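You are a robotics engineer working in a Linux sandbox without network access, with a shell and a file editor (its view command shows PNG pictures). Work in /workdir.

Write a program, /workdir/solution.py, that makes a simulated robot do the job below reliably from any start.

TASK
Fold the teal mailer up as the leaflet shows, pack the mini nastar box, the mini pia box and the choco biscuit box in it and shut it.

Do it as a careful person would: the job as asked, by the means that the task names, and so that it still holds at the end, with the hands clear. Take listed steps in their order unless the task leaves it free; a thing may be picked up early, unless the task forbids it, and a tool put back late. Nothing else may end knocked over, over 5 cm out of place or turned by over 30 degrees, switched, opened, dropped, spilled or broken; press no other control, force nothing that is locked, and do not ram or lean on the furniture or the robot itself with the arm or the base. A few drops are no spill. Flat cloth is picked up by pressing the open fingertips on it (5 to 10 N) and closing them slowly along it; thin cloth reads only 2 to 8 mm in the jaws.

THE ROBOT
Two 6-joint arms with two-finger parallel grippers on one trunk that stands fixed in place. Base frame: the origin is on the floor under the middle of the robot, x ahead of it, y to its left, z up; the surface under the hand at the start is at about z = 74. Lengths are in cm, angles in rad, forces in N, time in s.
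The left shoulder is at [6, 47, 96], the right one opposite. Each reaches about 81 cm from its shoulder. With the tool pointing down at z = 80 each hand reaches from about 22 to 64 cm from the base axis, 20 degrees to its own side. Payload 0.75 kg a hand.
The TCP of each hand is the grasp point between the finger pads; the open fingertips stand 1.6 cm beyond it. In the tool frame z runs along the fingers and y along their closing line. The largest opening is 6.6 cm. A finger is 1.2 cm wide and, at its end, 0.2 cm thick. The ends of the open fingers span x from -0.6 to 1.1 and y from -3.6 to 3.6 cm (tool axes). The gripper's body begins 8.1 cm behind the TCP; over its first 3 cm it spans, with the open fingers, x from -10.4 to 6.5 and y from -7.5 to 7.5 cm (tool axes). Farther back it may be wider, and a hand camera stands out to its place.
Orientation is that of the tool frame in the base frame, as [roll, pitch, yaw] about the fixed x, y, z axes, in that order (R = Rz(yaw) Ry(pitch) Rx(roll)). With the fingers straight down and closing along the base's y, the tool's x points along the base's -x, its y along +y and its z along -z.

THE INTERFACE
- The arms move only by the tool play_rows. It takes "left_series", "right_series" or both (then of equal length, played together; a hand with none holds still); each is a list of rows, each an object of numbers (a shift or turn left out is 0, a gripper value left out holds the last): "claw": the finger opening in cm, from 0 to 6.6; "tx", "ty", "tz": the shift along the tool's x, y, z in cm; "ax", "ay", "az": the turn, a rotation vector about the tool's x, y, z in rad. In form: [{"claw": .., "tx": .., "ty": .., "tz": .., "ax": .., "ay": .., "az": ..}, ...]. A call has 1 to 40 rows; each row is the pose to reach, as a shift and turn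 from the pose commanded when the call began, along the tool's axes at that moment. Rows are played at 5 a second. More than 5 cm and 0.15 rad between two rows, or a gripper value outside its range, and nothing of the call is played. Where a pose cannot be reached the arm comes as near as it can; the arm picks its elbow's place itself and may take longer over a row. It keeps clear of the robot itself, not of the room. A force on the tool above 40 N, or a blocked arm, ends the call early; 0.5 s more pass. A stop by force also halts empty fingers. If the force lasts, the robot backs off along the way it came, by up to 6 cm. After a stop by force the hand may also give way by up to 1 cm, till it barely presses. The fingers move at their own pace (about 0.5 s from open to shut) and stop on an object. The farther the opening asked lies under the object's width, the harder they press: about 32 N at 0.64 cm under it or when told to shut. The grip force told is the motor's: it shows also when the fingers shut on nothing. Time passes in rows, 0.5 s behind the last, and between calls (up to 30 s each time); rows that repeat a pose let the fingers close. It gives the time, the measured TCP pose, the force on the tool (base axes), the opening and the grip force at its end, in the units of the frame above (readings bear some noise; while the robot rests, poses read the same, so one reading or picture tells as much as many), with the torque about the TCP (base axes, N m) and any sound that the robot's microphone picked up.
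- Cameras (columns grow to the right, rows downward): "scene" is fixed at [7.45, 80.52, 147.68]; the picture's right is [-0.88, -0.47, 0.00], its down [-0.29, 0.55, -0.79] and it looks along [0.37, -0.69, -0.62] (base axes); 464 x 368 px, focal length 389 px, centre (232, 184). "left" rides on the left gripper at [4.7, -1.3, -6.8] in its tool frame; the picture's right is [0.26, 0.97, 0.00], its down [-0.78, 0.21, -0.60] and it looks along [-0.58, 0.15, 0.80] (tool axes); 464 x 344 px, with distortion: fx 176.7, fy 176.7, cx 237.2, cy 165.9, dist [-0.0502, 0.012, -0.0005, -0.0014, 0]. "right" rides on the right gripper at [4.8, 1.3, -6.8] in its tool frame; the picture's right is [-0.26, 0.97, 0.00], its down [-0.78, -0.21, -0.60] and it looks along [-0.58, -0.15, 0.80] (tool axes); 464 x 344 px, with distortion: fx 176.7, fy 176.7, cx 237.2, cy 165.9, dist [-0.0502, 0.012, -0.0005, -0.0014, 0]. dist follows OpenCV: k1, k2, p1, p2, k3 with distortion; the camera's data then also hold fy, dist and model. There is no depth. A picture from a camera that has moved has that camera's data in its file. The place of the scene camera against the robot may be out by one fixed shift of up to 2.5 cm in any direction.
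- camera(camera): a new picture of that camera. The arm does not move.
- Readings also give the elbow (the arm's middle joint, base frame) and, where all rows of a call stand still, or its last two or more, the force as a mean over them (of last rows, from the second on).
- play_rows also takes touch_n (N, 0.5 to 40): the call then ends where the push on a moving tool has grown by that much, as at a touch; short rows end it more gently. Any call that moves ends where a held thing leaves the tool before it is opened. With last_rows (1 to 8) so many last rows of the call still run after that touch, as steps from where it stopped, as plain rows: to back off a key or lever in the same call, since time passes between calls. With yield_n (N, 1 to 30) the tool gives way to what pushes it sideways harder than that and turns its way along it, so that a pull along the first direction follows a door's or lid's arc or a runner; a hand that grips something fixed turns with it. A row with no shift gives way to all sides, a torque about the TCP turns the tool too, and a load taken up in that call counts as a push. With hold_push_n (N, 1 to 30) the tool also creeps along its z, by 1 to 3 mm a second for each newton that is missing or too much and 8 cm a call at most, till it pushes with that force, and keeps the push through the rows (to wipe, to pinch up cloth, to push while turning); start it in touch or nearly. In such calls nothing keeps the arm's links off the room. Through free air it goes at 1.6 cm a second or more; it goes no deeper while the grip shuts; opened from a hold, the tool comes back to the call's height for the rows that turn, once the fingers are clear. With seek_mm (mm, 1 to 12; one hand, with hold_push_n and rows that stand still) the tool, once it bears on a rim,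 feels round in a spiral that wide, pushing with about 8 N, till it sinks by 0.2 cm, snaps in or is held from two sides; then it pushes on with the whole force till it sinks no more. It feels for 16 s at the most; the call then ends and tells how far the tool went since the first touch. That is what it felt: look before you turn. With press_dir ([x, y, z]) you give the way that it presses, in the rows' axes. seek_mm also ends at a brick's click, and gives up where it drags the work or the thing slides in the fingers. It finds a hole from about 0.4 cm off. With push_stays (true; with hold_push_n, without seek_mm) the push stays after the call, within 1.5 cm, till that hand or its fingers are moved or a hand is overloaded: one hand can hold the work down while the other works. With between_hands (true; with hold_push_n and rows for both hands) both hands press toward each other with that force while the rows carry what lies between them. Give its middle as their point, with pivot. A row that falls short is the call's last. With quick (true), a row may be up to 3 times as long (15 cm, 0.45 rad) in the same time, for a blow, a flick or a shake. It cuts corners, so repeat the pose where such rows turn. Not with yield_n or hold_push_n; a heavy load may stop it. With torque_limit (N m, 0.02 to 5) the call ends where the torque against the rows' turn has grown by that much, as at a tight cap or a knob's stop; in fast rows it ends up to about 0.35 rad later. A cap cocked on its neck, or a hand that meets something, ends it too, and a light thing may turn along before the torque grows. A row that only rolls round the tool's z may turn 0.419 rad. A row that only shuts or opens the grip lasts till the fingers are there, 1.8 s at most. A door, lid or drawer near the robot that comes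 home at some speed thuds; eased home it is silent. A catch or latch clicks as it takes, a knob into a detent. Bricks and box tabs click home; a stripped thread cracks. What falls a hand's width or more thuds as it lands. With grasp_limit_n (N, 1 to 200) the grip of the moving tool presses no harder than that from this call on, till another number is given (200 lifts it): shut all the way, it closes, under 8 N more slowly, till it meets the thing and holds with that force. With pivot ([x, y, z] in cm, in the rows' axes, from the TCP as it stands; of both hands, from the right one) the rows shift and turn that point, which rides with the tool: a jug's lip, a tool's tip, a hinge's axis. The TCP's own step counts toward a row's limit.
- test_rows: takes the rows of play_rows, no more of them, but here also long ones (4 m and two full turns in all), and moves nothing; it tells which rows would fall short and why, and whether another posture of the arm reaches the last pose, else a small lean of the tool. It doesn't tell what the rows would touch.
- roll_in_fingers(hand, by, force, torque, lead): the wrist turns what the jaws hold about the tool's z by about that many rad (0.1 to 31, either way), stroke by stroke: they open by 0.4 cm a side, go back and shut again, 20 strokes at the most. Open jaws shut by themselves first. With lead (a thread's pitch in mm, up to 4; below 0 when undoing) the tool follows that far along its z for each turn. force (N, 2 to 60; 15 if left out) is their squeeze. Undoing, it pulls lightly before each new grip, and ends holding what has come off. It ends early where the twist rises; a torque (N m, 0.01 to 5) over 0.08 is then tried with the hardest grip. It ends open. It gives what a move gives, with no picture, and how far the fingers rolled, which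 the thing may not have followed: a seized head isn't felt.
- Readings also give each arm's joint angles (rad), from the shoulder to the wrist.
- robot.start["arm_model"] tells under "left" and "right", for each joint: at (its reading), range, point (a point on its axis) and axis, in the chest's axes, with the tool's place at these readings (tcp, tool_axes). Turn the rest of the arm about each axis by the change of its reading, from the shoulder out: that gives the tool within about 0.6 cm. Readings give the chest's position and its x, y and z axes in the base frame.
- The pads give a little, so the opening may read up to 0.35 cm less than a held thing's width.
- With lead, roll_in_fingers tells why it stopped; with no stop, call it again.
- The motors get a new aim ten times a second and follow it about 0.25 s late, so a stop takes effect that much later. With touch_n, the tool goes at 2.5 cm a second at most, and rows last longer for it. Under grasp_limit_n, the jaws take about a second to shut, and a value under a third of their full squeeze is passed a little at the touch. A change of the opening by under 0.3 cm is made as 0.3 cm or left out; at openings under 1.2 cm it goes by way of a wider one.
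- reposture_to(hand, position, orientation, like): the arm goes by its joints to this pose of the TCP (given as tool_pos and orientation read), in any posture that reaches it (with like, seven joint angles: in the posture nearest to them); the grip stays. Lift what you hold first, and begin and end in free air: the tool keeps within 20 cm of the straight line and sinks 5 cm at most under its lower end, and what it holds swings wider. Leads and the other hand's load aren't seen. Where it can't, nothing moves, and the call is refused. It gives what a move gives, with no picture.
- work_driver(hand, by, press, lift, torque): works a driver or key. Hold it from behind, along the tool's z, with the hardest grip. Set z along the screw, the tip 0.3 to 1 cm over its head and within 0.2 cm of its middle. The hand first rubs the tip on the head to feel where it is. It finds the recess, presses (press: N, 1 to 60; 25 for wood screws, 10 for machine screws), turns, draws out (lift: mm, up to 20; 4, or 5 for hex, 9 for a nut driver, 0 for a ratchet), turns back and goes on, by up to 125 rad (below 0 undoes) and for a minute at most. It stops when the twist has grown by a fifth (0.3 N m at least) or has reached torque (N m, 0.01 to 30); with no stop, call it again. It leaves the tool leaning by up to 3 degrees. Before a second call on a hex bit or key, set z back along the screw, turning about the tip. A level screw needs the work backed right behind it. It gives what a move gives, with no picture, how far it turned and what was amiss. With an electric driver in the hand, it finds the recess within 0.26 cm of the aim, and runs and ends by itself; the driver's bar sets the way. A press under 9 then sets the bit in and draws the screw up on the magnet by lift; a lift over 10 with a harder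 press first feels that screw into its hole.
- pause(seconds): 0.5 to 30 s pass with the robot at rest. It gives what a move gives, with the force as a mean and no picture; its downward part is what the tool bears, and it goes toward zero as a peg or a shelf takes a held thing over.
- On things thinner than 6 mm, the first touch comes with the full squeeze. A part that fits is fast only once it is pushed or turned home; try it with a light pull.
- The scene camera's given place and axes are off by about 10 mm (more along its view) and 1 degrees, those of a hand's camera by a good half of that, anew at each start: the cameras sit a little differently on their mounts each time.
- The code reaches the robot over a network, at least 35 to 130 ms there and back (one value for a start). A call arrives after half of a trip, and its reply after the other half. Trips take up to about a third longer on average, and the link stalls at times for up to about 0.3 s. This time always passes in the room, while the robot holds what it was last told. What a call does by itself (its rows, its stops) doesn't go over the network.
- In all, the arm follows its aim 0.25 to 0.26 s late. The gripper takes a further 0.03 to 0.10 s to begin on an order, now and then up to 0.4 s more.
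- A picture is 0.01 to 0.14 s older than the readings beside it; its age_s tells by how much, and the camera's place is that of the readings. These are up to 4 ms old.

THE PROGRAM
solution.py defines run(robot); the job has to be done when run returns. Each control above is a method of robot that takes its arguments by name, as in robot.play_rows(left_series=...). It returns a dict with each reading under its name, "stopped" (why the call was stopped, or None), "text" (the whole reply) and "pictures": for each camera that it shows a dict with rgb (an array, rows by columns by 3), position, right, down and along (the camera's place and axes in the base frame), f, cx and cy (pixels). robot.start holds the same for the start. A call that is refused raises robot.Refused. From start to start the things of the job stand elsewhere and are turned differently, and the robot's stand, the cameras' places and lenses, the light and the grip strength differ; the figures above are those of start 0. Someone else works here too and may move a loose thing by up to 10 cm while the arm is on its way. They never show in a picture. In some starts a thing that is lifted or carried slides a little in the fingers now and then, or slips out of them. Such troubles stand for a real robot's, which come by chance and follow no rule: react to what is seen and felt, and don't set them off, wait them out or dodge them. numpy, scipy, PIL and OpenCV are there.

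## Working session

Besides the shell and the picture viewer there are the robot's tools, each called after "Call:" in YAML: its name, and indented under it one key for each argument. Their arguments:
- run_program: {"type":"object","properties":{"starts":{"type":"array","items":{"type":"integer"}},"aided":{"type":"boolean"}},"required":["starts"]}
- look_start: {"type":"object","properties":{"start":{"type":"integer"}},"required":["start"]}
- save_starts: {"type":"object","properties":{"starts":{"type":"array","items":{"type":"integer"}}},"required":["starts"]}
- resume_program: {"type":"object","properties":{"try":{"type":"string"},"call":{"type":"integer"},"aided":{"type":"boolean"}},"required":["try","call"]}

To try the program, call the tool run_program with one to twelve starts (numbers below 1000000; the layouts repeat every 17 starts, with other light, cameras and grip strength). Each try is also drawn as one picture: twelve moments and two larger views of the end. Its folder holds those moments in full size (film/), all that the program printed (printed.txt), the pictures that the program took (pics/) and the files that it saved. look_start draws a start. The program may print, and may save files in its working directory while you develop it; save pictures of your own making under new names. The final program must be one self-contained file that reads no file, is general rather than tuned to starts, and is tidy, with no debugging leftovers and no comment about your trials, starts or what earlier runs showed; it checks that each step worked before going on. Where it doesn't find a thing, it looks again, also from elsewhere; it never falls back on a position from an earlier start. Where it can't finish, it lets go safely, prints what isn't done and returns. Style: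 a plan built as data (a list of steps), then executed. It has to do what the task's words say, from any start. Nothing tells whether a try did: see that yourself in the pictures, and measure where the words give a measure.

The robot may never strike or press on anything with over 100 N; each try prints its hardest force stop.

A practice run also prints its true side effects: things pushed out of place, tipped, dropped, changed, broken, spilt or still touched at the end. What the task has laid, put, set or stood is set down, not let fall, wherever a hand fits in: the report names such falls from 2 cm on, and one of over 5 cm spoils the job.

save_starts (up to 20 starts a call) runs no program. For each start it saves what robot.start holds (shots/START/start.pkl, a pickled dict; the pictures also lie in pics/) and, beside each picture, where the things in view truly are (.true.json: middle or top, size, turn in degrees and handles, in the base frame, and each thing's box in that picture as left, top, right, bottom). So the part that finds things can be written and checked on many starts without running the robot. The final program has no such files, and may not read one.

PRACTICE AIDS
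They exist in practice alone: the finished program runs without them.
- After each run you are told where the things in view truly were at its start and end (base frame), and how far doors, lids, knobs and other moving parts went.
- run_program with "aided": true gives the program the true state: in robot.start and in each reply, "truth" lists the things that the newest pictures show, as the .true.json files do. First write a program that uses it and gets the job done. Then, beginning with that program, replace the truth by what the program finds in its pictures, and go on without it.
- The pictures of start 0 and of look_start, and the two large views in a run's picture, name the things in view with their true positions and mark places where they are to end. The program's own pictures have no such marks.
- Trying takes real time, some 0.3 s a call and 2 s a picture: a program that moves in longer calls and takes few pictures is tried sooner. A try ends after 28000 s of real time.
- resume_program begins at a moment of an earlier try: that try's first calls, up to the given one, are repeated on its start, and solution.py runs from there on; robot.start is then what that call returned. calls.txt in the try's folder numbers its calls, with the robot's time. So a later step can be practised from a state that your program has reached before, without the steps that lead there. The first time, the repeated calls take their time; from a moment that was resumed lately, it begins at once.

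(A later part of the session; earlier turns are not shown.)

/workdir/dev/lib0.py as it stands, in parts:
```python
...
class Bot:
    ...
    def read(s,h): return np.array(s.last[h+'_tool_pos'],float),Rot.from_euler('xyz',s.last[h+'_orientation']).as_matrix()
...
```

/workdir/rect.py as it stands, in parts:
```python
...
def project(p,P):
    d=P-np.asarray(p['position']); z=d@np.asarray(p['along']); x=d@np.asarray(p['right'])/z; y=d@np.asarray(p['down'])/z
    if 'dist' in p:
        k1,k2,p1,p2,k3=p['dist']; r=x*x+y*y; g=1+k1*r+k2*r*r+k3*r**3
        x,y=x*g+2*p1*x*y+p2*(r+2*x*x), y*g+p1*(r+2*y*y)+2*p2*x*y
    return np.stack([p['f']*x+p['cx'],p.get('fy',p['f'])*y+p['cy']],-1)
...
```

View /workdir/m.png

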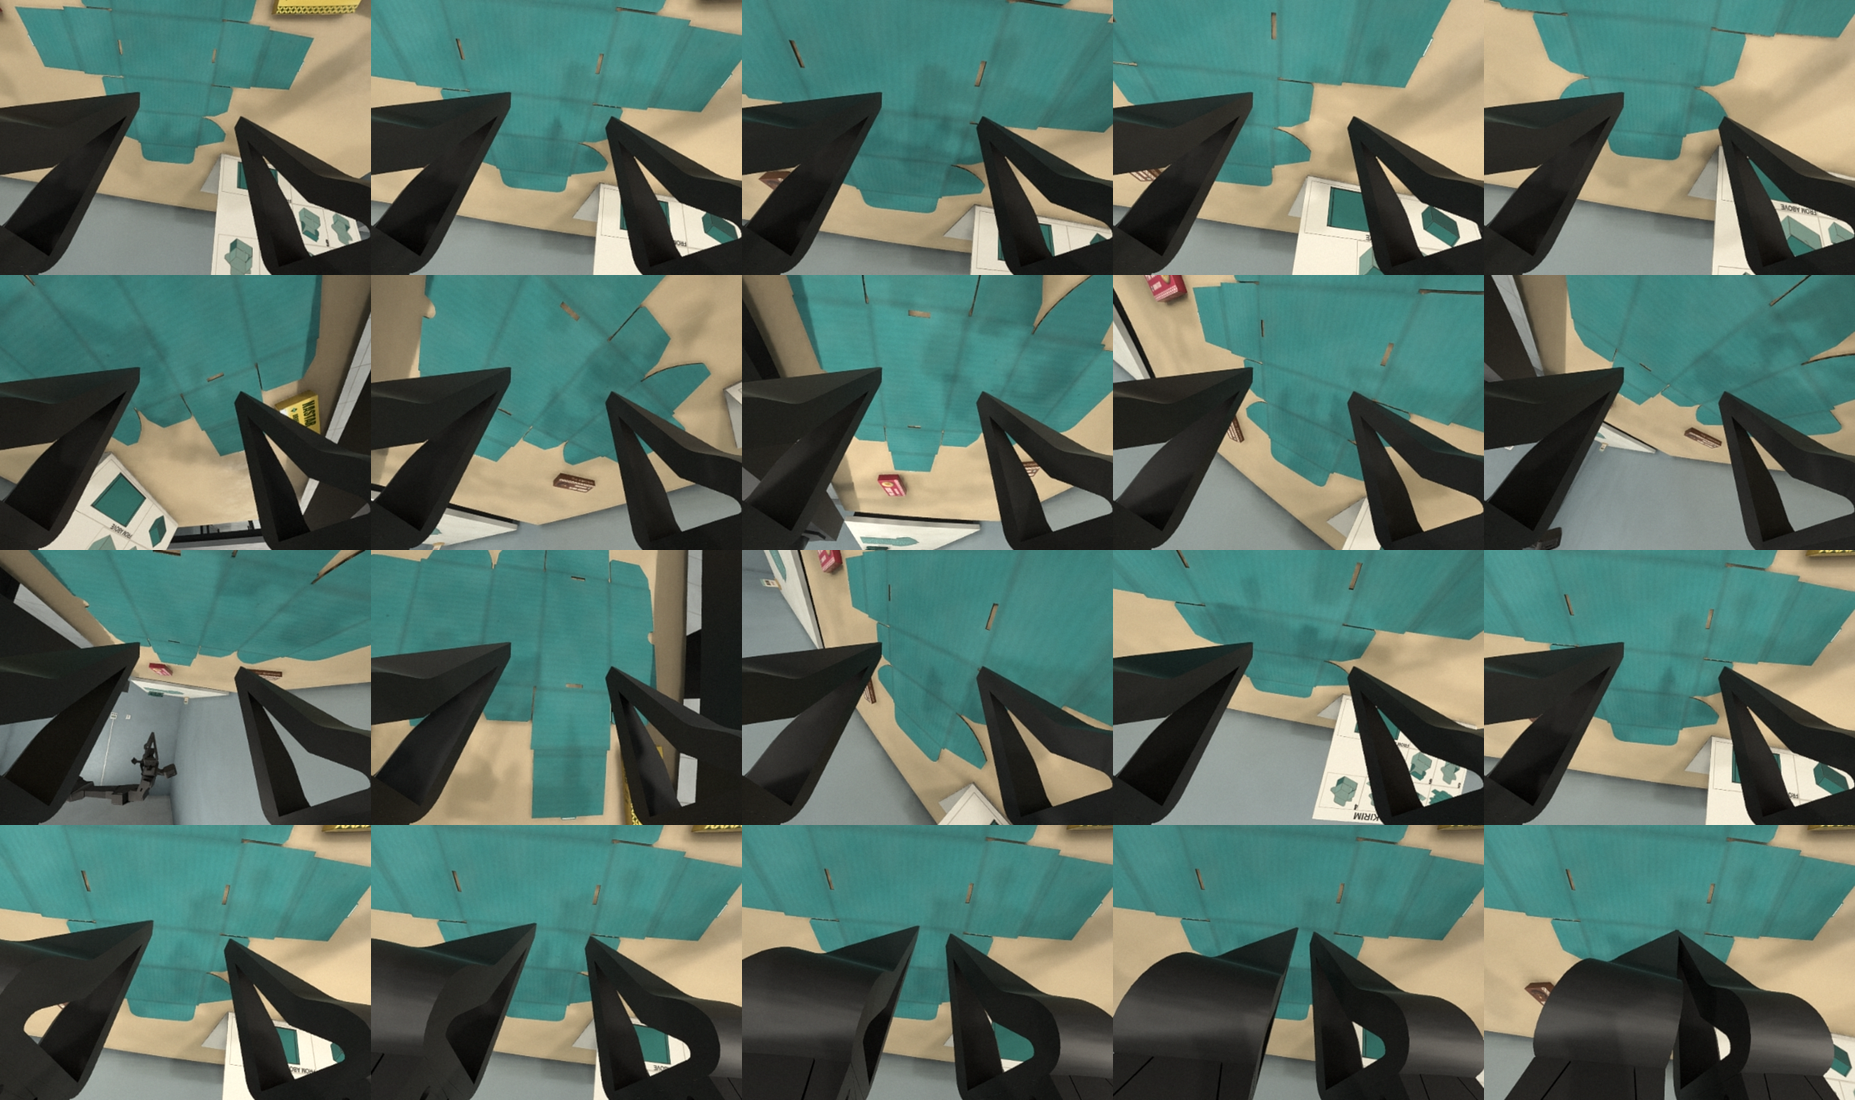

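```bash
cd /workdir; cat > dev/vis0.py <<'E'
import pickle,sys,cv2
import numpy as np
from scipy.spatial.transform import Rotation as Rot
from scipy.ndimage import map_coordinates
from scipy.optimize import least_squares
np.set_printoptions(precision=2,suppress=True,linewidth=200)
def rot(v): return Rot.from_rotvec(np.array(v,float)).as_matrix()
def rvec(R): return Rot.from_matrix(R).as_rotvec()
def campose(p): 
    R=np.column_stack([p['right'],p['down'],p['along']]); return np.array(p['position'],float),Rot.from_matrix(R).as_matrix()
def proj(p,pose,P):
    d=(P-pose[0])@pose[1]; z=np.maximum(d[...,2],1e-3); x=d[...,0]/z; y=d[...,1]/z
    if 'dist' in p:
        k1,k2,p1,p2,k3=p['dist']; r=np.minimum(x*x+y*y,6); g=1+k1*r+k2*r*r+k3*r**3
        x,y=x*g+2*p1*x*y+p2*(r+2*x*x), y*g+p1*(r+2*y*y)+2*p2*x*y
    return np.stack([p['f']*x+p['cx'],p.get('fy',p['f'])*y+p['cy']],-1)
HALF=[(0,-12.2),(8.48,-12.2),(10.4,-11.9),(12.82,-10.6),(12.82,-5.15),(8.82,-5.15),(8.82,-4.9),(16.12,-4.9),(16.12,-4.6),(23.9,-4.4),(23.9,4.4),(16.12,4.6),(16.12,4.9),(8.82,4.9),(8.82,5.15),(12.82,5.15),(12.82,10.6),(10.4,11.9),(8.48,12.2),(7.68,12.4),(9.5,13),(11.5,14.2),(13.9,16.5),(13.9,18.8),(7.68,21.1),(7.68,21.66),(7.2,21.66),(7.2,26.5),(6.6,27.8),(5.3,28.32),(0,28.32)]
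def outline(half=HALF):
    h=np.array(half,float); return np.vstack([h,(h*[-1,1])[-2:0:-1]])
def samples(poly,step=.5,margin=.25):
    P=[];N=[];I=[]
    for i,(a,b) in enumerate(zip(poly,np.roll(poly,-1,0))):
        L=np.linalg.norm(b-a)
        if L<2*margin+.1: continue
        t=(b-a)/L
        for s in np.linspace(margin,L-margin,max(1,int((L-2*margin)/step)+1)): P.append(a+t*s);N.append([t[1],-t[0]]);I.append(i)
    return np.array(P),np.array(N),np.array(I)
def maps(rgb):
    f=rgb.astype(np.float32)
    teal=(f[...,1]-f[...,0])/(f[...,1]+f[...,0]+20)
    return teal,f
def edges(p,pose,M,P,N,reach):
    """M=(centre,R). returns 3d pts, image normals, found pts"""
    c,R=M; P3=np.c_[P,np.zeros(len(P))]@R.T+c; N3=np.c_[N,np.zeros(len(P))]@R.T
    facing=((pose[0]-P3)*N3).sum(1)>0
    P3[:,2]=np.where(facing,74.0,74.3)
    q=proj(p,pose,P3); T3=np.cross([0,0,1],N3); t=proj(p,pose,P3+.05*T3)-q; t/=np.linalg.norm(t,axis=1)[:,None]+1e-9
    n=np.c_[t[:,1],-t[:,0]]; n*=np.sign(((proj(p,pose,P3+.05*N3)-q)*n).sum(1))[:,None]
    f=p['rgb'].astype(np.float32); g=cv2.GaussianBlur(f[...,0]-f[...,1],(0,0),.6); teal,_=maps(p['rgb']); red=f[...,0]
    s=np.arange(-reach-2,reach+2.01,.5); Q=q[:,None]+n[:,None]*s[None,:,None]
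    sm=lambda im:map_coordinates(im,[Q[...,1],Q[...,0]],order=1,mode='nearest')
    G=sm(g);Te=sm(teal);Re=sm(red)
    d=G[:,5:-3]-G[:,3:-5]; ok=(Te[:,:-8]>.2)&(Te[:,8:]<.05)&(Re[:,8:]>70)
    sc=np.where(ok,d,0)*(1-.5*np.abs(s[4:-4])/reach); k=sc.argmax(1); i=np.arange(len(k)); kk=np.clip(k,1,d.shape[1]-2)
    a,b_,c_=d[i,kk-1],d[i,kk],d[i,kk+1]; off=np.clip(.5*(a-c_)/np.minimum(a-2*b_+c_,-1e-6),-1,1)
    e=s[4:-4][kk]+off*.5; E=q+n*e[:,None]; H,W=g.shape
    good=(sc[i,k]>4)&(E[:,0]>3)&(E[:,0]<W-4)&(E[:,1]>3)&(E[:,1]<H-4)&(((P3-pose[0])@pose[1])[:,2]>2)
    return P3,n,E,good
def fit(p,M,poly,pose=None,reaches=(25,15,8,4,3,2)):
    pose=pose or campose(p); P,N,I=samples(poly)
    for reach in reaches:
        P3,n,E,g=edges(p,pose,M,P,N,reach)
        def mk(x): return pose[0]+x[:3],rot(x[3:])@pose[1]
        def res(x): return np.r_[((proj(p,mk(x),P3[g])-E[g])*n[g]).sum(1),x[:3]*.5,x[3:]*10]
        r=least_squares(res,np.zeros(6),loss='cauchy',f_scale=reach/4); pose=mk(r.x)
    return pose,r.fun[:-6],I[g]
def mpose(t):
    return np.array(t['centre'],float),rot([0,0,np.radians(t['yaw'])])
def draw(p,pose,M,poly,sc=2):
    im=cv2.resize(p['rgb'],None,fx=sc,fy=sc,interpolation=cv2.INTER_CUBIC)
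    P,N,I=samples(poly,.3,0.02); q=proj(p,pose,np.c_[P,np.zeros(len(P))+.2]@M[1].T+M[0])
    for x,y in q: 
        if abs(x)<1e4 and abs(y)<1e4: cv2.circle(im,(int((x+.5)*sc),int((y+.5)*sc)),1,(255,0,0),-1)
    return im
E
cat > dev/a1.py <<'E'
from vis0 import *
rec=pickle.load(open('../runs/004_start5/rec.pkl','rb'))
M=(np.array([34.9,5.8,74.1]),rot([0,0,np.radians(-82)]))
poly=outline(); acc=0;wt=0
u,v=np.meshgrid(np.arange(-26,26,1/30),np.arange(30,-14,-1/30)); G=np.stack([u,v,0*u+.2],-1)@M[1].T+M[0]
for r in rec:
    if r[0]!='pic': continue
    c,p,st=r[1:4]
    pose,res,I=fit(p,M,poly); p0=campose(p)
    if c=='scene': print(c,pose[0]-p0[0],np.degrees(rvec(pose[1]@p0[1].T)),len(res),np.median(abs(res))); continue
    tp=np.array(st[c+'_tool_pos']);tR=Rot.from_euler('xyz',st[c+'_orientation']).as_matrix()
    dR=pose[1]@p0[1].T; tcp=pose[0]+dR@(tp-p0[0])
    print(c[0],tp,'dtcp',tcp-tp,'drot',np.degrees(rvec(dR)),'tool',np.degrees(tR.T@rvec(dR)),len(res),np.median(abs(res)).round(2),np.array(st[c+'_joint angles'])[[0,1,3,4,5,6]])
    q=proj(p,pose,G).astype(np.float32); im=cv2.remap(p['rgb'],q[...,0],q[...,1],cv2.INTER_CUBIC).astype(np.float32)
    d=G-pose[0]; dist=np.linalg.norm(d,axis=-1); w=(-d[...,2]/dist)**6/dist**4*(cv2.erode((im.max(-1)>75).astype(np.uint8),np.ones((9,9)))>0)
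    if np.median(abs(res))<.4: acc=acc+im*w[...,None]; wt=wt+w
im=(acc/(wt[...,None]+1e-20)).clip(0,255).astype(np.uint8)
for x in range(-26,26): im[:,int((x+26)*30),0]=np.minimum(255,im[:,int((x+26)*30),0].astype(int)+(40 if x%5 else 120))
for y in range(-13,30): im[int((30-y)*30),:,0]=np.minimum(255,im[int((30-y)*30),:,0].astype(int)+(40 if y%5 else 120))
cv2.imwrite('../r.png',im[...,::-1])
E
cd dev; python3 a1.py
```

```text
l [35.97 11.38 95.11] dtcp [-0.15 -0.32  0.05] drot [-2.49 -0.35 -1.65] tool [ 2.49 -0.37  1.66] 232 0.36 [ 0.87  0.41  1.37 -0.    1.37  0.87]
l [36.32 10.93 85.65] dtcp [-0.07 -0.38 -0.07] drot [-1.98 -0.7  -1.01] tool [ 1.99 -0.7   1.  ] 167 0.22 [ 0.87  0.52  1.52 -0.    1.09  0.87]
l [36.37 10.88 80.78] dtcp [-0.05 -0.14 -0.18] drot [-2.18 -1.   -1.21] tool [ 2.19 -1.    1.2 ] 126 0.18 [ 0.87  0.6   1.55 -0.    0.97  0.87]
l [38.04 18.69 84.62] dtcp [ 0.08 -0.35  0.06] drot [-1.83 -0.91 -0.69] tool [ 1.83 -0.91  0.69] 126 0.28 [0.72 0.42 1.73 0.   1.   0.72]
l [44.58 12.82 88.12] dtcp [ 0.18 -0.47 -0.07] drot [-1.7  -0.77 -1.11] tool [ 1.7  -0.78  1.12] 140 0.28 [0.72 0.64 1.21 0.   1.29 0.72]
l [36.37 11.1  84.34] dtcp [-0.38 -0.39  0.04] drot [-2.24  0.04 -1.2 ] tool [1.11 1.94 1.21] 105 0.18 [ 0.87  0.55  1.51 -0.    1.09  1.91]
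l [36.23 11.14 84.44] dtcp [ 0.01 -0.82  0.11] drot [-2.47 -0.73 -0.75] tool [ 0.64 -2.5   0.74] 165 0.39 [ 0.87  0.54  1.52 -0.01  1.09 -0.16]
l [36.16 11.2  84.44] dtcp [ 0.01 -0.67  0.06] drot [-3.03 -0.66 -1.17] tool [-0.64 -3.04  1.18] 150 0.33 [ 0.87  0.54  1.52 -0.01  1.09 -0.68]
l [35.81 10.8  84.53] dtcp [0.56 0.41 0.1 ] drot [-1.19 -2.63  0.69] tool [ 1.13 -2.65  0.72] 172 0.26 [0.72 0.4  1.88 0.69 0.64 0.18]
l [35.82 10.88 84.61] dtcp [0.69 0.08 0.34] drot [-1.37 -2.75  0.98] tool [-1.81 -2.62  0.52] 141 0.32 [ 0.72  0.39  1.88  0.69  0.63 -0.86]
l [36.14 14.61 84.25] dtcp [0.7  0.68 0.07] drot [ 0.09 -2.89  2.03] tool [-3.47  0.11  0.61] 176 0.23 [ 0.55  0.37  2.1   1.33  0.67 -2.13]
l [36.13 14.68 84.31] dtcp [ 0.29  0.62 -0.26] drot [ 0.75 -2.01  1.14] tool [ 2.21 -0.79  0.63] 147 0.36 [0.54 0.37 2.1  1.34 0.68 0.98]
l [36.18 14.64 82.55] dtcp [ 0.65  0.96 -0.3 ] drot [ 1.07 -2.6   1.62] tool [-1.1  -2.97  0.72] 179 0.17 [ 0.54  0.42  2.1   1.4   0.67 -0.65]
l [36.11 11.17 85.17] dtcp [-0.46 -0.31 -0.1 ] drot [-1.2   0.43 -1.33] tool [1.65 0.43 0.69] 141 0.21 [ 1.03  0.42  1.79 -0.54  0.77  1.39]
l [35.87 11.03 85.15] dtcp [-0.05 -0.34 -0.1 ] drot [-2.02 -0.67 -0.98] tool [ 2.02 -0.68  0.96] 166 0.25 [ 0.88  0.52  1.53 -0.01  1.09  0.88]
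l [35.82 10.98 85.13] dtcp [-0.04 -0.39 -0.1 ] drot [-1.95 -0.67 -0.96] tool [ 1.95 -0.68  0.96] 151 0.26 [0.88 0.52 1.53 0.   1.09 0.87]
l [35.82 10.97 85.17] dtcp [-0.05 -0.35 -0.09] drot [-2.05 -0.63 -0.99] tool [ 2.04 -0.65  0.99] 135 0.23 [0.88 0.53 1.52 0.   1.1  0.87]
l [35.97 10.88 85.17] dtcp [-0.03 -0.41 -0.11] drot [-1.89 -0.63 -0.96] tool [ 1.89 -0.64  0.95] 121 0.32 [ 0.88  0.53  1.52 -0.    1.09  0.87]
l [35.96 10.89 85.17] dtcp [-0.02 -0.39 -0.11] drot [-1.93 -0.58 -0.98] tool [ 1.93 -0.59  0.97] 114 0.35 [ 0.88  0.53  1.52 -0.    1.09  0.87]
l [35.94 10.92 85.17] dtcp [-0.   -0.48 -0.1 ] drot [-1.83 -0.53 -0.95] tool [ 1.83 -0.54  0.94] 95 0.31 [ 0.88  0.53  1.52 -0.    1.09  0.87]
r [36.01 -5.36 95.12] dtcp [ 0.79  1.45 -0.98] drot [ 0.82 -3.1  -4.12] tool [-0.81 -3.1   4.12] 164 0.25 [0.95 0.58 1.08 0.   1.48 0.94]
r [36.37 -4.77 85.46] dtcp [ 0.94  1.21 -0.99] drot [ 1.09 -2.85 -4.13] tool [-1.06 -2.9   4.11] 121 0.32 [0.95 0.68 1.23 0.   1.22 0.94]
r [36.3  -4.8  80.57] dtcp [ 1.    1.1  -0.94] drot [ 1.58 -2.44 -4.17] tool [-1.54 -2.5   4.15] 115 0.33 [0.95 0.75 1.28 0.   1.1  0.94]
r [ 38.13 -12.71  84.4 ] dtcp [ 1.    0.98 -0.86] drot [ 1.11 -3.1  -3.8 ] tool [-1.15 -3.08  3.81] 74 0.28 [0.82 0.55 1.51 0.   1.09 0.82]
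r [44.59 -6.82 88.09] dtcp [ 1.23  1.07 -0.8 ] drot [ 0.88 -2.22 -4.47] tool [-0.9  -2.22  4.47] 99 0.29 [0.81 0.82 0.88 0.   1.44 0.8 ]
r [36.29 -5.1  84.19] dtcp [ 0.67  0.07 -1.02] drot [ 0.73 -1.14 -4.3 ] tool [-1.33  0.11  4.31] 88 0.3 [0.94 0.71 1.23 0.   1.22 1.98]
r [36.16 -5.31 84.15] dtcp [ 0.28  1.99 -1.01] drot [ 2.14 -2.65 -3.84] tool [ 1.1  -3.19  3.87] 169 0.24 [ 0.95  0.7   1.24 -0.    1.22 -0.09]
r [36.2  -5.22 84.13] dtcp [-0.43  2.37 -1.  ] drot [ 2.11 -2.49 -4.  ] tool [ 2.41 -2.17  4.02] 188 0.31 [ 0.95  0.7   1.24 -0.    1.21 -0.61]
r [35.82 -4.8  84.38] dtcp [ 1.29  1.04 -0.68] drot [ 0.17 -1.42 -4.97] tool [-0.17 -3.67  3.63] 151 0.22 [0.82 0.51 1.68 0.6  0.66 0.38]
r [35.76 -5.04 84.24] dtcp [ 0.43  1.99 -0.05] drot [ 0.5  -1.26 -5.02] tool [ 2.79 -2.28  3.76] 141 0.2 [ 0.82  0.51  1.69  0.6   0.65 -0.66]
r [36.02 -8.77 83.76] dtcp [-0.27  1.19 -0.25] drot [-1.15  0.33 -4.75] tool [3.13 1.12 3.6 ] 197 0.31 [ 0.68  0.46  1.96  1.32  0.61 -1.98]
r [35.85 -8.86 83.61] dtcp [ 0.05 -0.61 -1.97] drot [-2.24  1.05 -4.47] tool [-2.4  -2.22  3.92] 115 0.21 [0.68 0.46 1.96 1.32 0.61 1.14]
r [36.12 -8.68 82.57] dtcp [ 1.19  0.34 -1.15] drot [-2.14  0.32 -4.88] tool [ 2.16 -3.27  3.63] 172 0.37 [ 0.68  0.49  1.96  1.4   0.6  -0.51]
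r [35.98 -5.18 85.23] dtcp [ 0.79  1.58 -0.16] drot [ 3.19 -1.31 -3.02] tool [-1.64 -1.32  4.07] 143 0.3 [ 1.09  0.56  1.53 -0.49  0.91  1.36]
r [35.91 -5.04 85.17] dtcp [ 0.98  1.17 -0.95] drot [ 1.25 -2.77 -4.14] tool [-1.23 -2.77  4.15] 122 0.28 [ 0.95  0.68  1.26 -0.01  1.21  0.96]
r [35.75 -5.   85.12] dtcp [ 0.94  1.19 -1.04] drot [ 1.09 -2.89 -4.1 ] tool [-1.09 -2.88  4.11] 110 0.34 [0.95 0.68 1.25 0.   1.21 0.95]
r [35.73 -5.03 85.14] dtcp [ 0.95  1.2  -1.01] drot [ 1.15 -2.75 -4.03] tool [-1.16 -2.74  4.03] 90 0.33 [0.95 0.68 1.25 0.   1.21 0.95]
r [35.77 -4.99 85.17] dtcp [ 1.33  1.1  -0.52] drot [ 2.43 -0.85 -4.5 ] tool [-2.44 -0.83  4.5 ] 69 0.24 [0.95 0.68 1.25 0.   1.22 0.95]
r [35.76 -5.   85.11] dtcp [ 1.85  1.28 -1.32] drot [ 0.19  1.19 -5.21] tool [-0.21  1.21  5.21] 48 0.17 [0.95 0.68 1.25 0.   1.22 0.95]
r [35.75 -5.03 85.13] dtcp [ 1.03  1.14 -0.94] drot [ 1.39 -2.62 -4.29] tool [-1.41 -2.6   4.3 ] 67 0.22 [0.95 0.68 1.25 0.   1.22 0.95]
scene [-2.44 -1.24 -2.68] [ 0.82 -0.52 -0.25] 322 0.26781952396358766
```

View /workdir/r.png

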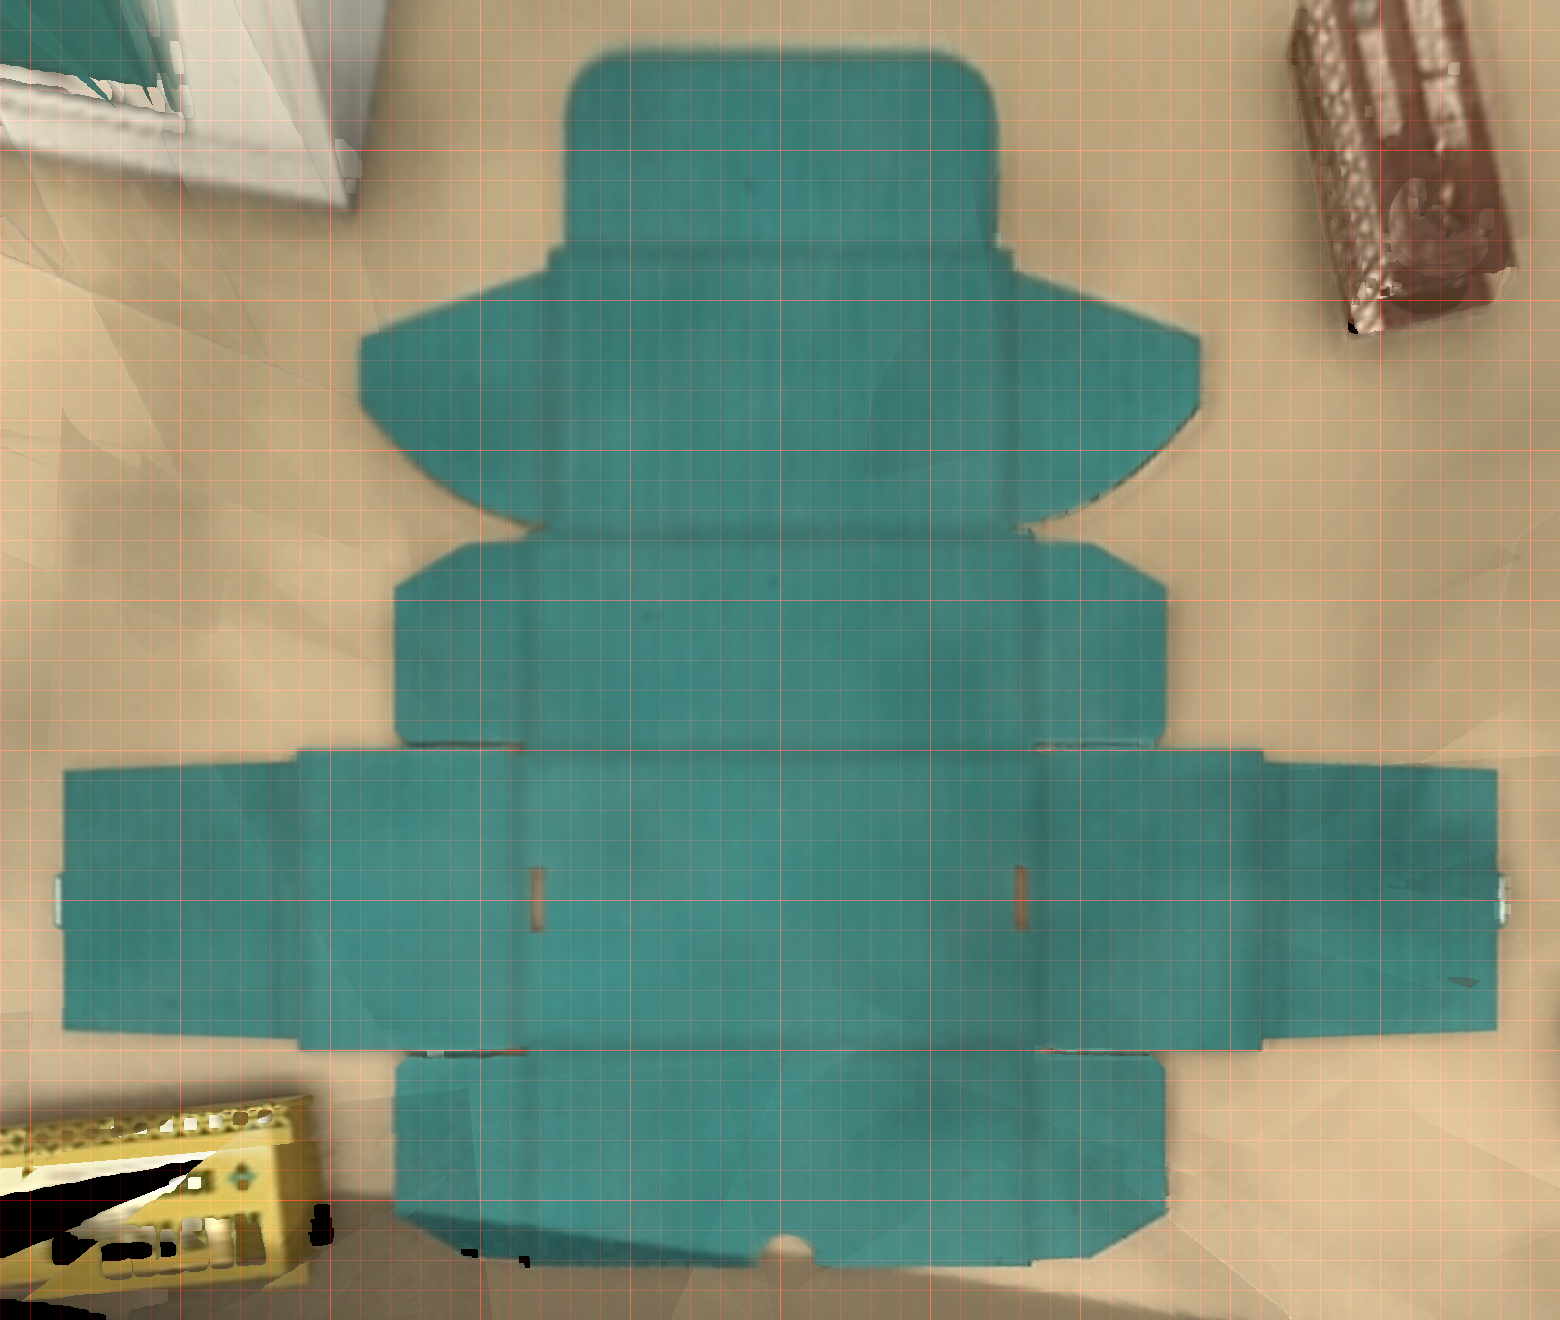

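```bash
cd /workdir/dev; python3 - <<'E'
import re
s=open('vis0.py').read()
s=re.sub(r'HALF=.*\n','HALF=[(0,-12.2),(8.4,-12.2),(8.45,-12.0),(10.3,-11.9),(12.86,-10.45),(12.86,-5.6),(12.5,-5.2),(12.5,-5.0),(16.08,-5.0),(16.1,-4.62),(23.92,-4.33),(23.92,4.33),(16.1,4.62),(16.08,5.0),(12.5,5.0),(12.5,5.2),(12.86,5.6),(12.86,10.45),(10.3,11.9),(8.45,12.0),(7.9,12.45),(9.3,12.8),(10.7,13.5),(12.3,14.7),(14.0,16.5),(14.0,18.7),(7.7,21.03),(7.7,21.66),(7.2,21.7),(7.2,26.3),(6.95,27.3),(6.2,28.08),(5.2,28.35),(0,28.35)]\n',s)
open('vis0.py','w').write(s)
E
cat > a2.py <<'E'
from vis0 import *
rec=pickle.load(open('../runs/004_start5/rec.pkl','rb')); st0=pickle.load(open('../shots/5/start.pkl','rb'))
M=(np.array([34.9,5.8,74.1]),rot([0,0,np.radians(-82)])); poly=outline(); P,N,I=samples(poly)
J=[0,1,3,4,5,6]
def fk(m,q,full=False):
    R=np.eye(3);t=np.zeros(3); A=[];Pn=[]
    for j,a in zip(J,q):
        ax=np.array(m['axis'][j]);ax=ax/np.linalg.norm(ax);pt=np.array(m['point'][j]); A.append(R@ax);Pn.append(R@pt+t+[0,0,96])
        Q=rot(ax*(a-m['at'][j])); t=t+R@(pt-Q@pt); R=R@Q
    out=R@m['tcp']+t+[0,0,96], R@Rot.from_matrix(np.array(m['tool_axes']).T).as_matrix()
    return (*out,np.array(A),np.array(Pn)) if full else out
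for h in('left','right'):
    m=st0['arm_model'][h]; obs=[]
    for r in rec:
        if r[0]!='pic' or r[1]!=h: continue
        c,p,st=r[1:4]; pose,res,_=fit(p,M,poly)
        P3,n,E,g=edges(p,pose,M,P,N,2)
        q=np.array(st[h+'_joint angles'])[J]; tp=np.array(st[c+'_tool_pos']);tR=Rot.from_euler('xyz',st[c+'_orientation']).as_matrix()
        f=fk(m,q); p0=campose(p)
        if len(obs)<4: print('fk-read',f[0]-tp,np.degrees(rvec(f[1]@tR.T)),'cam',tR.T@(p0[0]-tp),np.degrees(rvec(tR.T@p0[1])))
        obs.append((p,P3[g],n[g],E[g],q,tp,tR,pose))
    obs=obs[:16]
    def model(x,o,flex):
        p,P3,n,E,q,tp,tR,_=o; f=fk(m,q,True); A,Pn=f[2:]
        # gravity torque proxies
        com=f[0]-f[1][:,2]*13; tau=np.cross(com-Pn,[0,0,-1.]); tau=(tau*A).sum(1)/10
        dq=x[:6]+(x[12:18]*tau if flex>0 else 0)+(x[18:24]*np.tanh(tau*20) if flex>1 else 0)
        g=fk(m,q+dq); dR=g[1]@f[1].T; T=(tp+g[0]-f[0],dR@tR); p0=campose(p)
        cp=tR.T@(p0[0]-tp)+x[6:9]; cR=rot(x[9:12])@tR.T@p0[1]
        return T,(T[0]+T[1]@cp,T[1]@cR)
    for flex in(0,1,2):
        def res(x):
            return np.concatenate([((proj(o[0],model(x,o,flex)[1],o[1])-o[3])*o[2]).sum(1) for o in obs]+[x[:6]*20,x[6:9]*2,x[9:12]*100,x[12:]*50])
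        r=least_squares(res,np.zeros(24),loss='soft_l1',f_scale=.5); x=r.x
        print(h,flex,'dq',np.degrees(x[:6]),'cam',x[6:9],np.degrees(x[9:12]),'flex',np.degrees(x[12:18]),'bl',np.degrees(x[18:]),'res',np.median(abs(r.fun)).round(2))
        e=[]
        for o in obs:
            T,c=model(x,o,flex); dR=o[7][1]@c[1].T; e.append(np.r_[o[7][0]+dR@(T[0]-c[0])-T[0],np.degrees(rvec(dR)),T[0]-o[5]])
        e=np.array(e); print('  rms',np.sqrt((e**2).mean(0)))
    print(e)
E
python3 a2.py
```

```text
fk-read [-0.02 -0.02 -0.  ] [-0.01 -0.04 -0.05] cam [ 4.77 -1.47 -6.71] [-31.13 -24.05  72.48]
fk-read [-0.02  0.   -0.04] [ 0.06  0.03 -0.02] cam [ 4.74 -1.45 -6.67] [-31.13 -24.01  72.51]
fk-read [-0.02 -0.01 -0.02] [ 0.05  0.03 -0.03] cam [ 4.74 -1.45 -6.71] [-31.13 -24.03  72.49]
fk-read [-0.01  0.01 -0.05] [ 0.07  0.16 -0.02] cam [ 4.78 -1.44 -6.75] [-31.08 -23.9   72.61]
left 0 dq [-0.26 -1.33  1.67  2.15 -2.67 -2.45] cam [-0.09  0.15  0.36] [-0.57 -0.34  0.05] flex [0. 0. 0. 0. 0. 0.] bl [0. 0. 0. 0. 0. 0.] res 0.34
  rms [0.08 0.15 0.08 0.23 0.19 0.21 0.32 0.47 0.33]
left 1 dq [-0.2  -2.11  1.77  2.07 -2.68 -2.27] cam [-0.11  0.19  0.33] [-0.51 -0.32  0.09] flex [ 0.    0.18 -0.05  0.88  0.36 -0.03] bl [0. 0. 0. 0. 0. 0.] res 0.32
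  rms [0.07 0.14 0.08 0.26 0.17 0.16 0.32 0.49 0.31]
left 2 dq [-0.17 -1.88  1.63  2.02 -2.61 -2.2 ] cam [-0.1   0.21  0.33] [-0.49 -0.33  0.1 ] flex [ 0.    0.18 -0.09 -1.01  1.32 -0.03] bl [ 0.   -0.19  0.18  0.42 -0.16 -1.34] res 0.31
  rms [0.07 0.14 0.08 0.26 0.17 0.17 0.33 0.49 0.31]
[[-0.05  0.11  0.09 -0.13 -0.05 -0.02 -0.28 -0.52  0.23]
 [-0.04 -0.01 -0.06  0.11 -0.18  0.06 -0.22 -0.48  0.31]
 [-0.05  0.12 -0.09 -0.16 -0.13 -0.15 -0.18 -0.45  0.35]
 [ 0.02  0.07 -0.05  0.04 -0.15 -0.03 -0.17 -0.44  0.3 ]
 [-0.05 -0.   -0.02  0.4  -0.26  0.17 -0.12 -0.58  0.28]
 [ 0.   -0.08 -0.    0.07  0.05  0.08 -0.22 -0.47  0.3 ]
 [-0.04 -0.2   0.04  0.17 -0.02  0.19 -0.23 -0.47  0.3 ]
 [-0.12 -0.04  0.    0.08 -0.26  0.16 -0.24 -0.47  0.29]
 [ 0.01  0.17 -0.06 -0.31 -0.04 -0.15  0.38  0.14  0.52]
 [-0.02  0.06  0.04 -0.05  0.04  0.05  0.38  0.14  0.52]
 [-0.21  0.22 -0.08 -0.3  -0.27  0.29  0.46  0.65  0.18]
 [ 0.02  0.13 -0.14 -0.39 -0.01 -0.23  0.46  0.66  0.17]
 [ 0.05  0.34 -0.18 -0.65 -0.14 -0.41  0.45  0.72  0.13]
 [-0.13 -0.13 -0.01  0.21 -0.33 -0.01 -0.6  -0.29  0.14]
 [-0.    0.08 -0.05 -0.04 -0.17  0.   -0.24 -0.47  0.3 ]
 [-0.    0.01 -0.06  0.04 -0.12  0.03 -0.23 -0.47  0.3 ]]
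fk-read [-0.03  0.01 -0.  ] [-0.06  0.    0.03] cam [ 4.69  1.28 -6.77] [-25.58 -33.4  100.87]
fk-read [0.03 0.   0.  ] [ 0.06 -0.05 -0.02] cam [ 4.73  1.25 -6.75] [-25.74 -33.34 100.89]
fk-read [-0.04  0.01  0.02] [-0.06 -0.06  0.08] cam [ 4.7   1.26 -6.76] [-25.74 -33.44 100.85]
fk-read [ 0.01 -0.02 -0.05] [-0.09 -0.04 -0.  ] cam [ 4.71  1.23 -6.77] [-25.65 -33.42 100.78]
right 0 dq [ 0.68 -0.9   1.43 -0.06 -3.24  4.61] cam [-1.1   0.24  1.2 ] [ 0.37 -0.74 -0.15] flex [0. 0. 0. 0. 0. 0.] bl [0. 0. 0. 0. 0. 0.] res 0.58
  rms [0.13 0.18 0.09 0.48 0.51 0.27 0.2  0.7  0.19]
right 1 dq [ 0.77 -2.18  1.36 -0.25 -3.45  4.86] cam [-1.13  0.24  1.31] [ 0.37 -0.68 -0.16] flex [-0.    0.2   0.14  1.27  0.16 -0.06] bl [0. 0. 0. 0. 0. 0.] res 0.45
  rms [0.1  0.19 0.1  0.49 0.36 0.2  0.25 0.68 0.21]
right 2 dq [ 0.78 -1.82  1.55 -0.26 -3.22  4.93] cam [-1.08  0.25  1.24] [ 0.42 -0.8  -0.15] flex [ 0.    0.22 -0.11  1.3   3.26 -0.03] bl [  0.    -0.19   0.18   0.01  -0.47 -19.09] res 0.38
  rms [0.09 0.16 0.1  0.42 0.31 0.15 0.23 0.72 0.18]
[[-0.19  0.25  0.02 -0.42 -0.41 -0.17 -0.17  0.82  0.09]
 [-0.07  0.08 -0.03 -0.17 -0.28 -0.14 -0.19  0.81  0.13]
 [-0.03  0.04 -0.05 -0.1  -0.16 -0.12 -0.2   0.8   0.16]
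 [-0.04 -0.04  0.03  0.07 -0.08  0.04 -0.11  0.71  0.16]
 [-0.1  -0.11  0.19 -0.32  0.06 -0.2  -0.05  0.92  0.07]
 [ 0.1   0.16 -0.02 -0.31  0.42 -0.23 -0.21  0.78  0.11]
 [-0.06  0.14  0.04 -0.37 -0.17 -0.06 -0.22  0.77  0.11]
 [-0.13  0.35  0.03 -0.65 -0.28 -0.1  -0.21  0.78  0.11]
 [-0.02  0.06 -0.13  0.13 -0.45 -0.03  0.06  0.2   0.28]
 [-0.13  0.21  0.11 -0.53 -0.2  -0.13  0.07  0.2   0.28]
 [-0.05 -0.05  0.03 -0.08 -0.19 -0.01 -0.03 -0.47 -0.23]
 [-0.07 -0.09 -0.14  0.32 -0.26 -0.23 -0.03 -0.48 -0.23]
 [-0.04 -0.03 -0.16  0.48 -0.29  0.02 -0.04 -0.55 -0.28]
 [-0.13  0.2   0.09 -0.78 -0.33 -0.3  -0.69  1.    0.22]
 [-0.07  0.11 -0.04 -0.24 -0.43 -0.12 -0.21  0.79  0.13]
 [-0.09  0.2  -0.12 -0.72 -0.51 -0.1  -0.21  0.79  0.13]]
```

```bash
cd /workdir/dev; cat > a3.py <<'E'
from vis0 import *
exec(open('a2.py').read().split('for h in')[0])
def ik(m,T,q):
    q=np.array(q,float)
    for i in range(20):
        p,R,A,Pn=fk(m,q,True); e=np.r_[T[0]-p,rvec(T[1]@R.T)*20]
        Jm=np.vstack([np.cross(A,p-Pn).T,A.T*20]); q+=np.linalg.solve(Jm.T@Jm+1e-3*np.eye(6),Jm.T@e)
    return q,Jm
for h in('left',):
    m=st0['arm_model'][h]; prev=None;pc=None
    for r in rec:
        if r[0]!='move':continue
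        st,cmd=r[1:]
        q=np.array(st[h+'_joint angles'])[J]; T=(np.array(st[h+'_tool_pos']),Rot.from_euler('xyz',st[h+'_orientation']).as_matrix())
        qr,_=ik(m,T,q); qc,Jm=ik(m,cmd[h],q)
        Jm[:3]/=100;Jm[3:]/=20
        tau=Jm.T@np.r_[st[h+'_force'],st[h+'_moment']]
        if prev is not None and (abs(qc-pc).max()>1e-3 or st['clock']<47): print('step',np.round(1000*(qc-pc)).astype(int),'err',np.round(1000*(qr-qc),1),'tau',tau)
        prev=q;pc=qc
E
python3 a3.py
```

```text
step [123  90 -63   1 -52 124] err [-3.8 -7.7  8.6 -2.1  4.7 -9. ] tau [-0.04  1.11  3.02 -0.14  1.88 -0.07]
step [   0  116  161    0 -277    0] err [ -3.4 -10.   -6.7  -2.4   3.7  -5.9] tau [-0.68 -1.04 -0.67 -0.38  0.   -0.07]
step [   0   87   36    0 -123    0] err [ -3.5 -12.7  -7.4  -2.5   7.1  -5.7] tau [ 0.29 -1.62 -1.58  0.04 -0.46 -0.04]
step [-157 -211  178    0   33 -157] err [ 4.7 13.8 -8.3  0.3 -4.4  5. ] tau [ 0.19  0.23 -2.37  0.13 -1.75  0.05]
step [  -2  245 -538    0  292   -2] err [ 7.4 -7.7  9.6  1.7 -0.7  3.3] tau [-0.07  1.33  3.22  0.    2.07  0.06]
step [ 159 -122  324    0 -203 1206] err [ -5.7  20.9 -12.1  -4.6   0.7 -12.1] tau [ 0.13  0.18 -2.83 -0.09 -2.05 -0.09]
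step [    0     0    -1    -1     1 -2094] err [-3.3 13.7 -3.2 -6.4 -4.4 15.3] tau [ 0.19  0.01 -2.4   0.17 -1.75  0.07]
step [   0    0    0    0    0 -523] err [-3.3 14.2 -4.  -5.5  1.4  9.5] tau [-0.02  0.97 -0.86  0.1  -1.03  0.1 ]
step [-162 -146  363  697 -458  886] err [  5.6  14.5  -7.7  -3.1   4.4 -14.8] tau [-0.14  0.61 -1.64  0.05 -1.   -0.14]
step [    0     0     0    -2     0 -1046] err [ 3.8 10.7 -3.6  0.7  2.7 -2. ] tau [-0.67  0.34 -2.05  0.22 -1.22  0.02]
step [ -177   -11   220   633    45 -1280] err [  8.2  -1.1 -10.1  -2.8  -5.1   8.5] tau [-0.32 -0.84 -1.62  0.46 -0.34  0.04]
step [   0    0    1    3    1 3139] err [  4.   -1.8  -6.4   7.6   1.1 -18.6] tau [-0.26 -0.93 -1.14  0.17 -0.07 -0.12]
step [    0    56     2    70   -12 -1661] err [ 4.5 -8.2 -7.6  0.2  1.6  2.3] tau [ 0.19 -1.47 -1.25  0.36  0.31  0.03]
step [  494    -4  -329 -1942   114  2048] err [-4.9 -8.   7.4 -0.2 -6.7 -3.1] tau [-0.96  0.35  2.34  0.11  1.38 -0.06]
step [-155  104 -256  542  310 -516] err [ 4.5 -7.5  7.5 -7.2 -3.3  2.2] tau [-0.28  0.87  2.98 -0.07  1.73  0.07]
step [0 0 0 0 0 0] err [ 4.  -5.6  4.9 -2.  -0.3 -3.7] tau [0.2  0.48 1.85 0.09 1.21 0.07]
step [0 0 0 0 0 0] err [ 4.4 -3.7  0.2 -2.6  6.3 -3. ] tau [ 0.26  0.41  2.87  0.02  1.85 -0.08]
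step [0 0 0 0 0 0] err [ 4.  -3.9  0.4 -4.9 -2.3 -0.3] tau [ 0.18 -0.29  0.62  0.05  0.65 -0.07]
step [0 0 0 0 0 0] err [ 3.4 -3.5 -0.2 -3.2 -0.7 -1.8] tau [ 0.57  0.5   1.32  0.15  0.7  -0.07]
step [0 0 0 0 0 0] err [ 3.5 -4.1  0.9 -3.9 -0.4 -1.2] tau [ 0.35  0.44  1.69  0.06  0.97 -0.06]
step [-484 -656  393    0  263 -483] err [ 3.7  7.6 -4.4  3.6 -6.8 -0.7] tau [ 0.37 -0.36 -1.9   0.28 -1.06  0.08]
```

```bash
cd /workdir/dev; cat > a4.py <<'E'
from vis0 import *
rec=pickle.load(open('../runs/004_start5/rec.pkl','rb'))
rows=[]
for h in('left','right'):
    pics=[r for r in rec if r[0]=='pic' and r[1]==h][-6:]
    ims=[]
    for r in [pics[0],pics[2],pics[4]]:
        p,st=r[2],r[3]; tp=np.array(st[h+'_tool_pos']);tR=Rot.from_euler('xyz',st[h+'_orientation']).as_matrix(); w=st[h+'_gripper_width']
        im=(255*(p['rgb']/255.)**.55).astype(np.uint8)[90:190,140:340]; im=cv2.resize(im,None,fx=3,fy=3,interpolation=cv2.INTER_CUBIC)
        for sg in(-1,1):
            for x in(-.6,.6):
                q=proj(p,campose(p),tp+tR@[x,sg*w/2,1.6]); cv2.circle(im,(int((q[0]-140+.5)*3),int((q[1]-90+.5)*3)),2,(255,0,0) if x>0 else (255,255,0),-1)
        ims.append(im)
    rows.append(np.hstack(ims))
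cv2.imwrite('../r.png',np.vstack(rows)[...,::-1])
E
python3 a4.py
```

```text
(no output)
```

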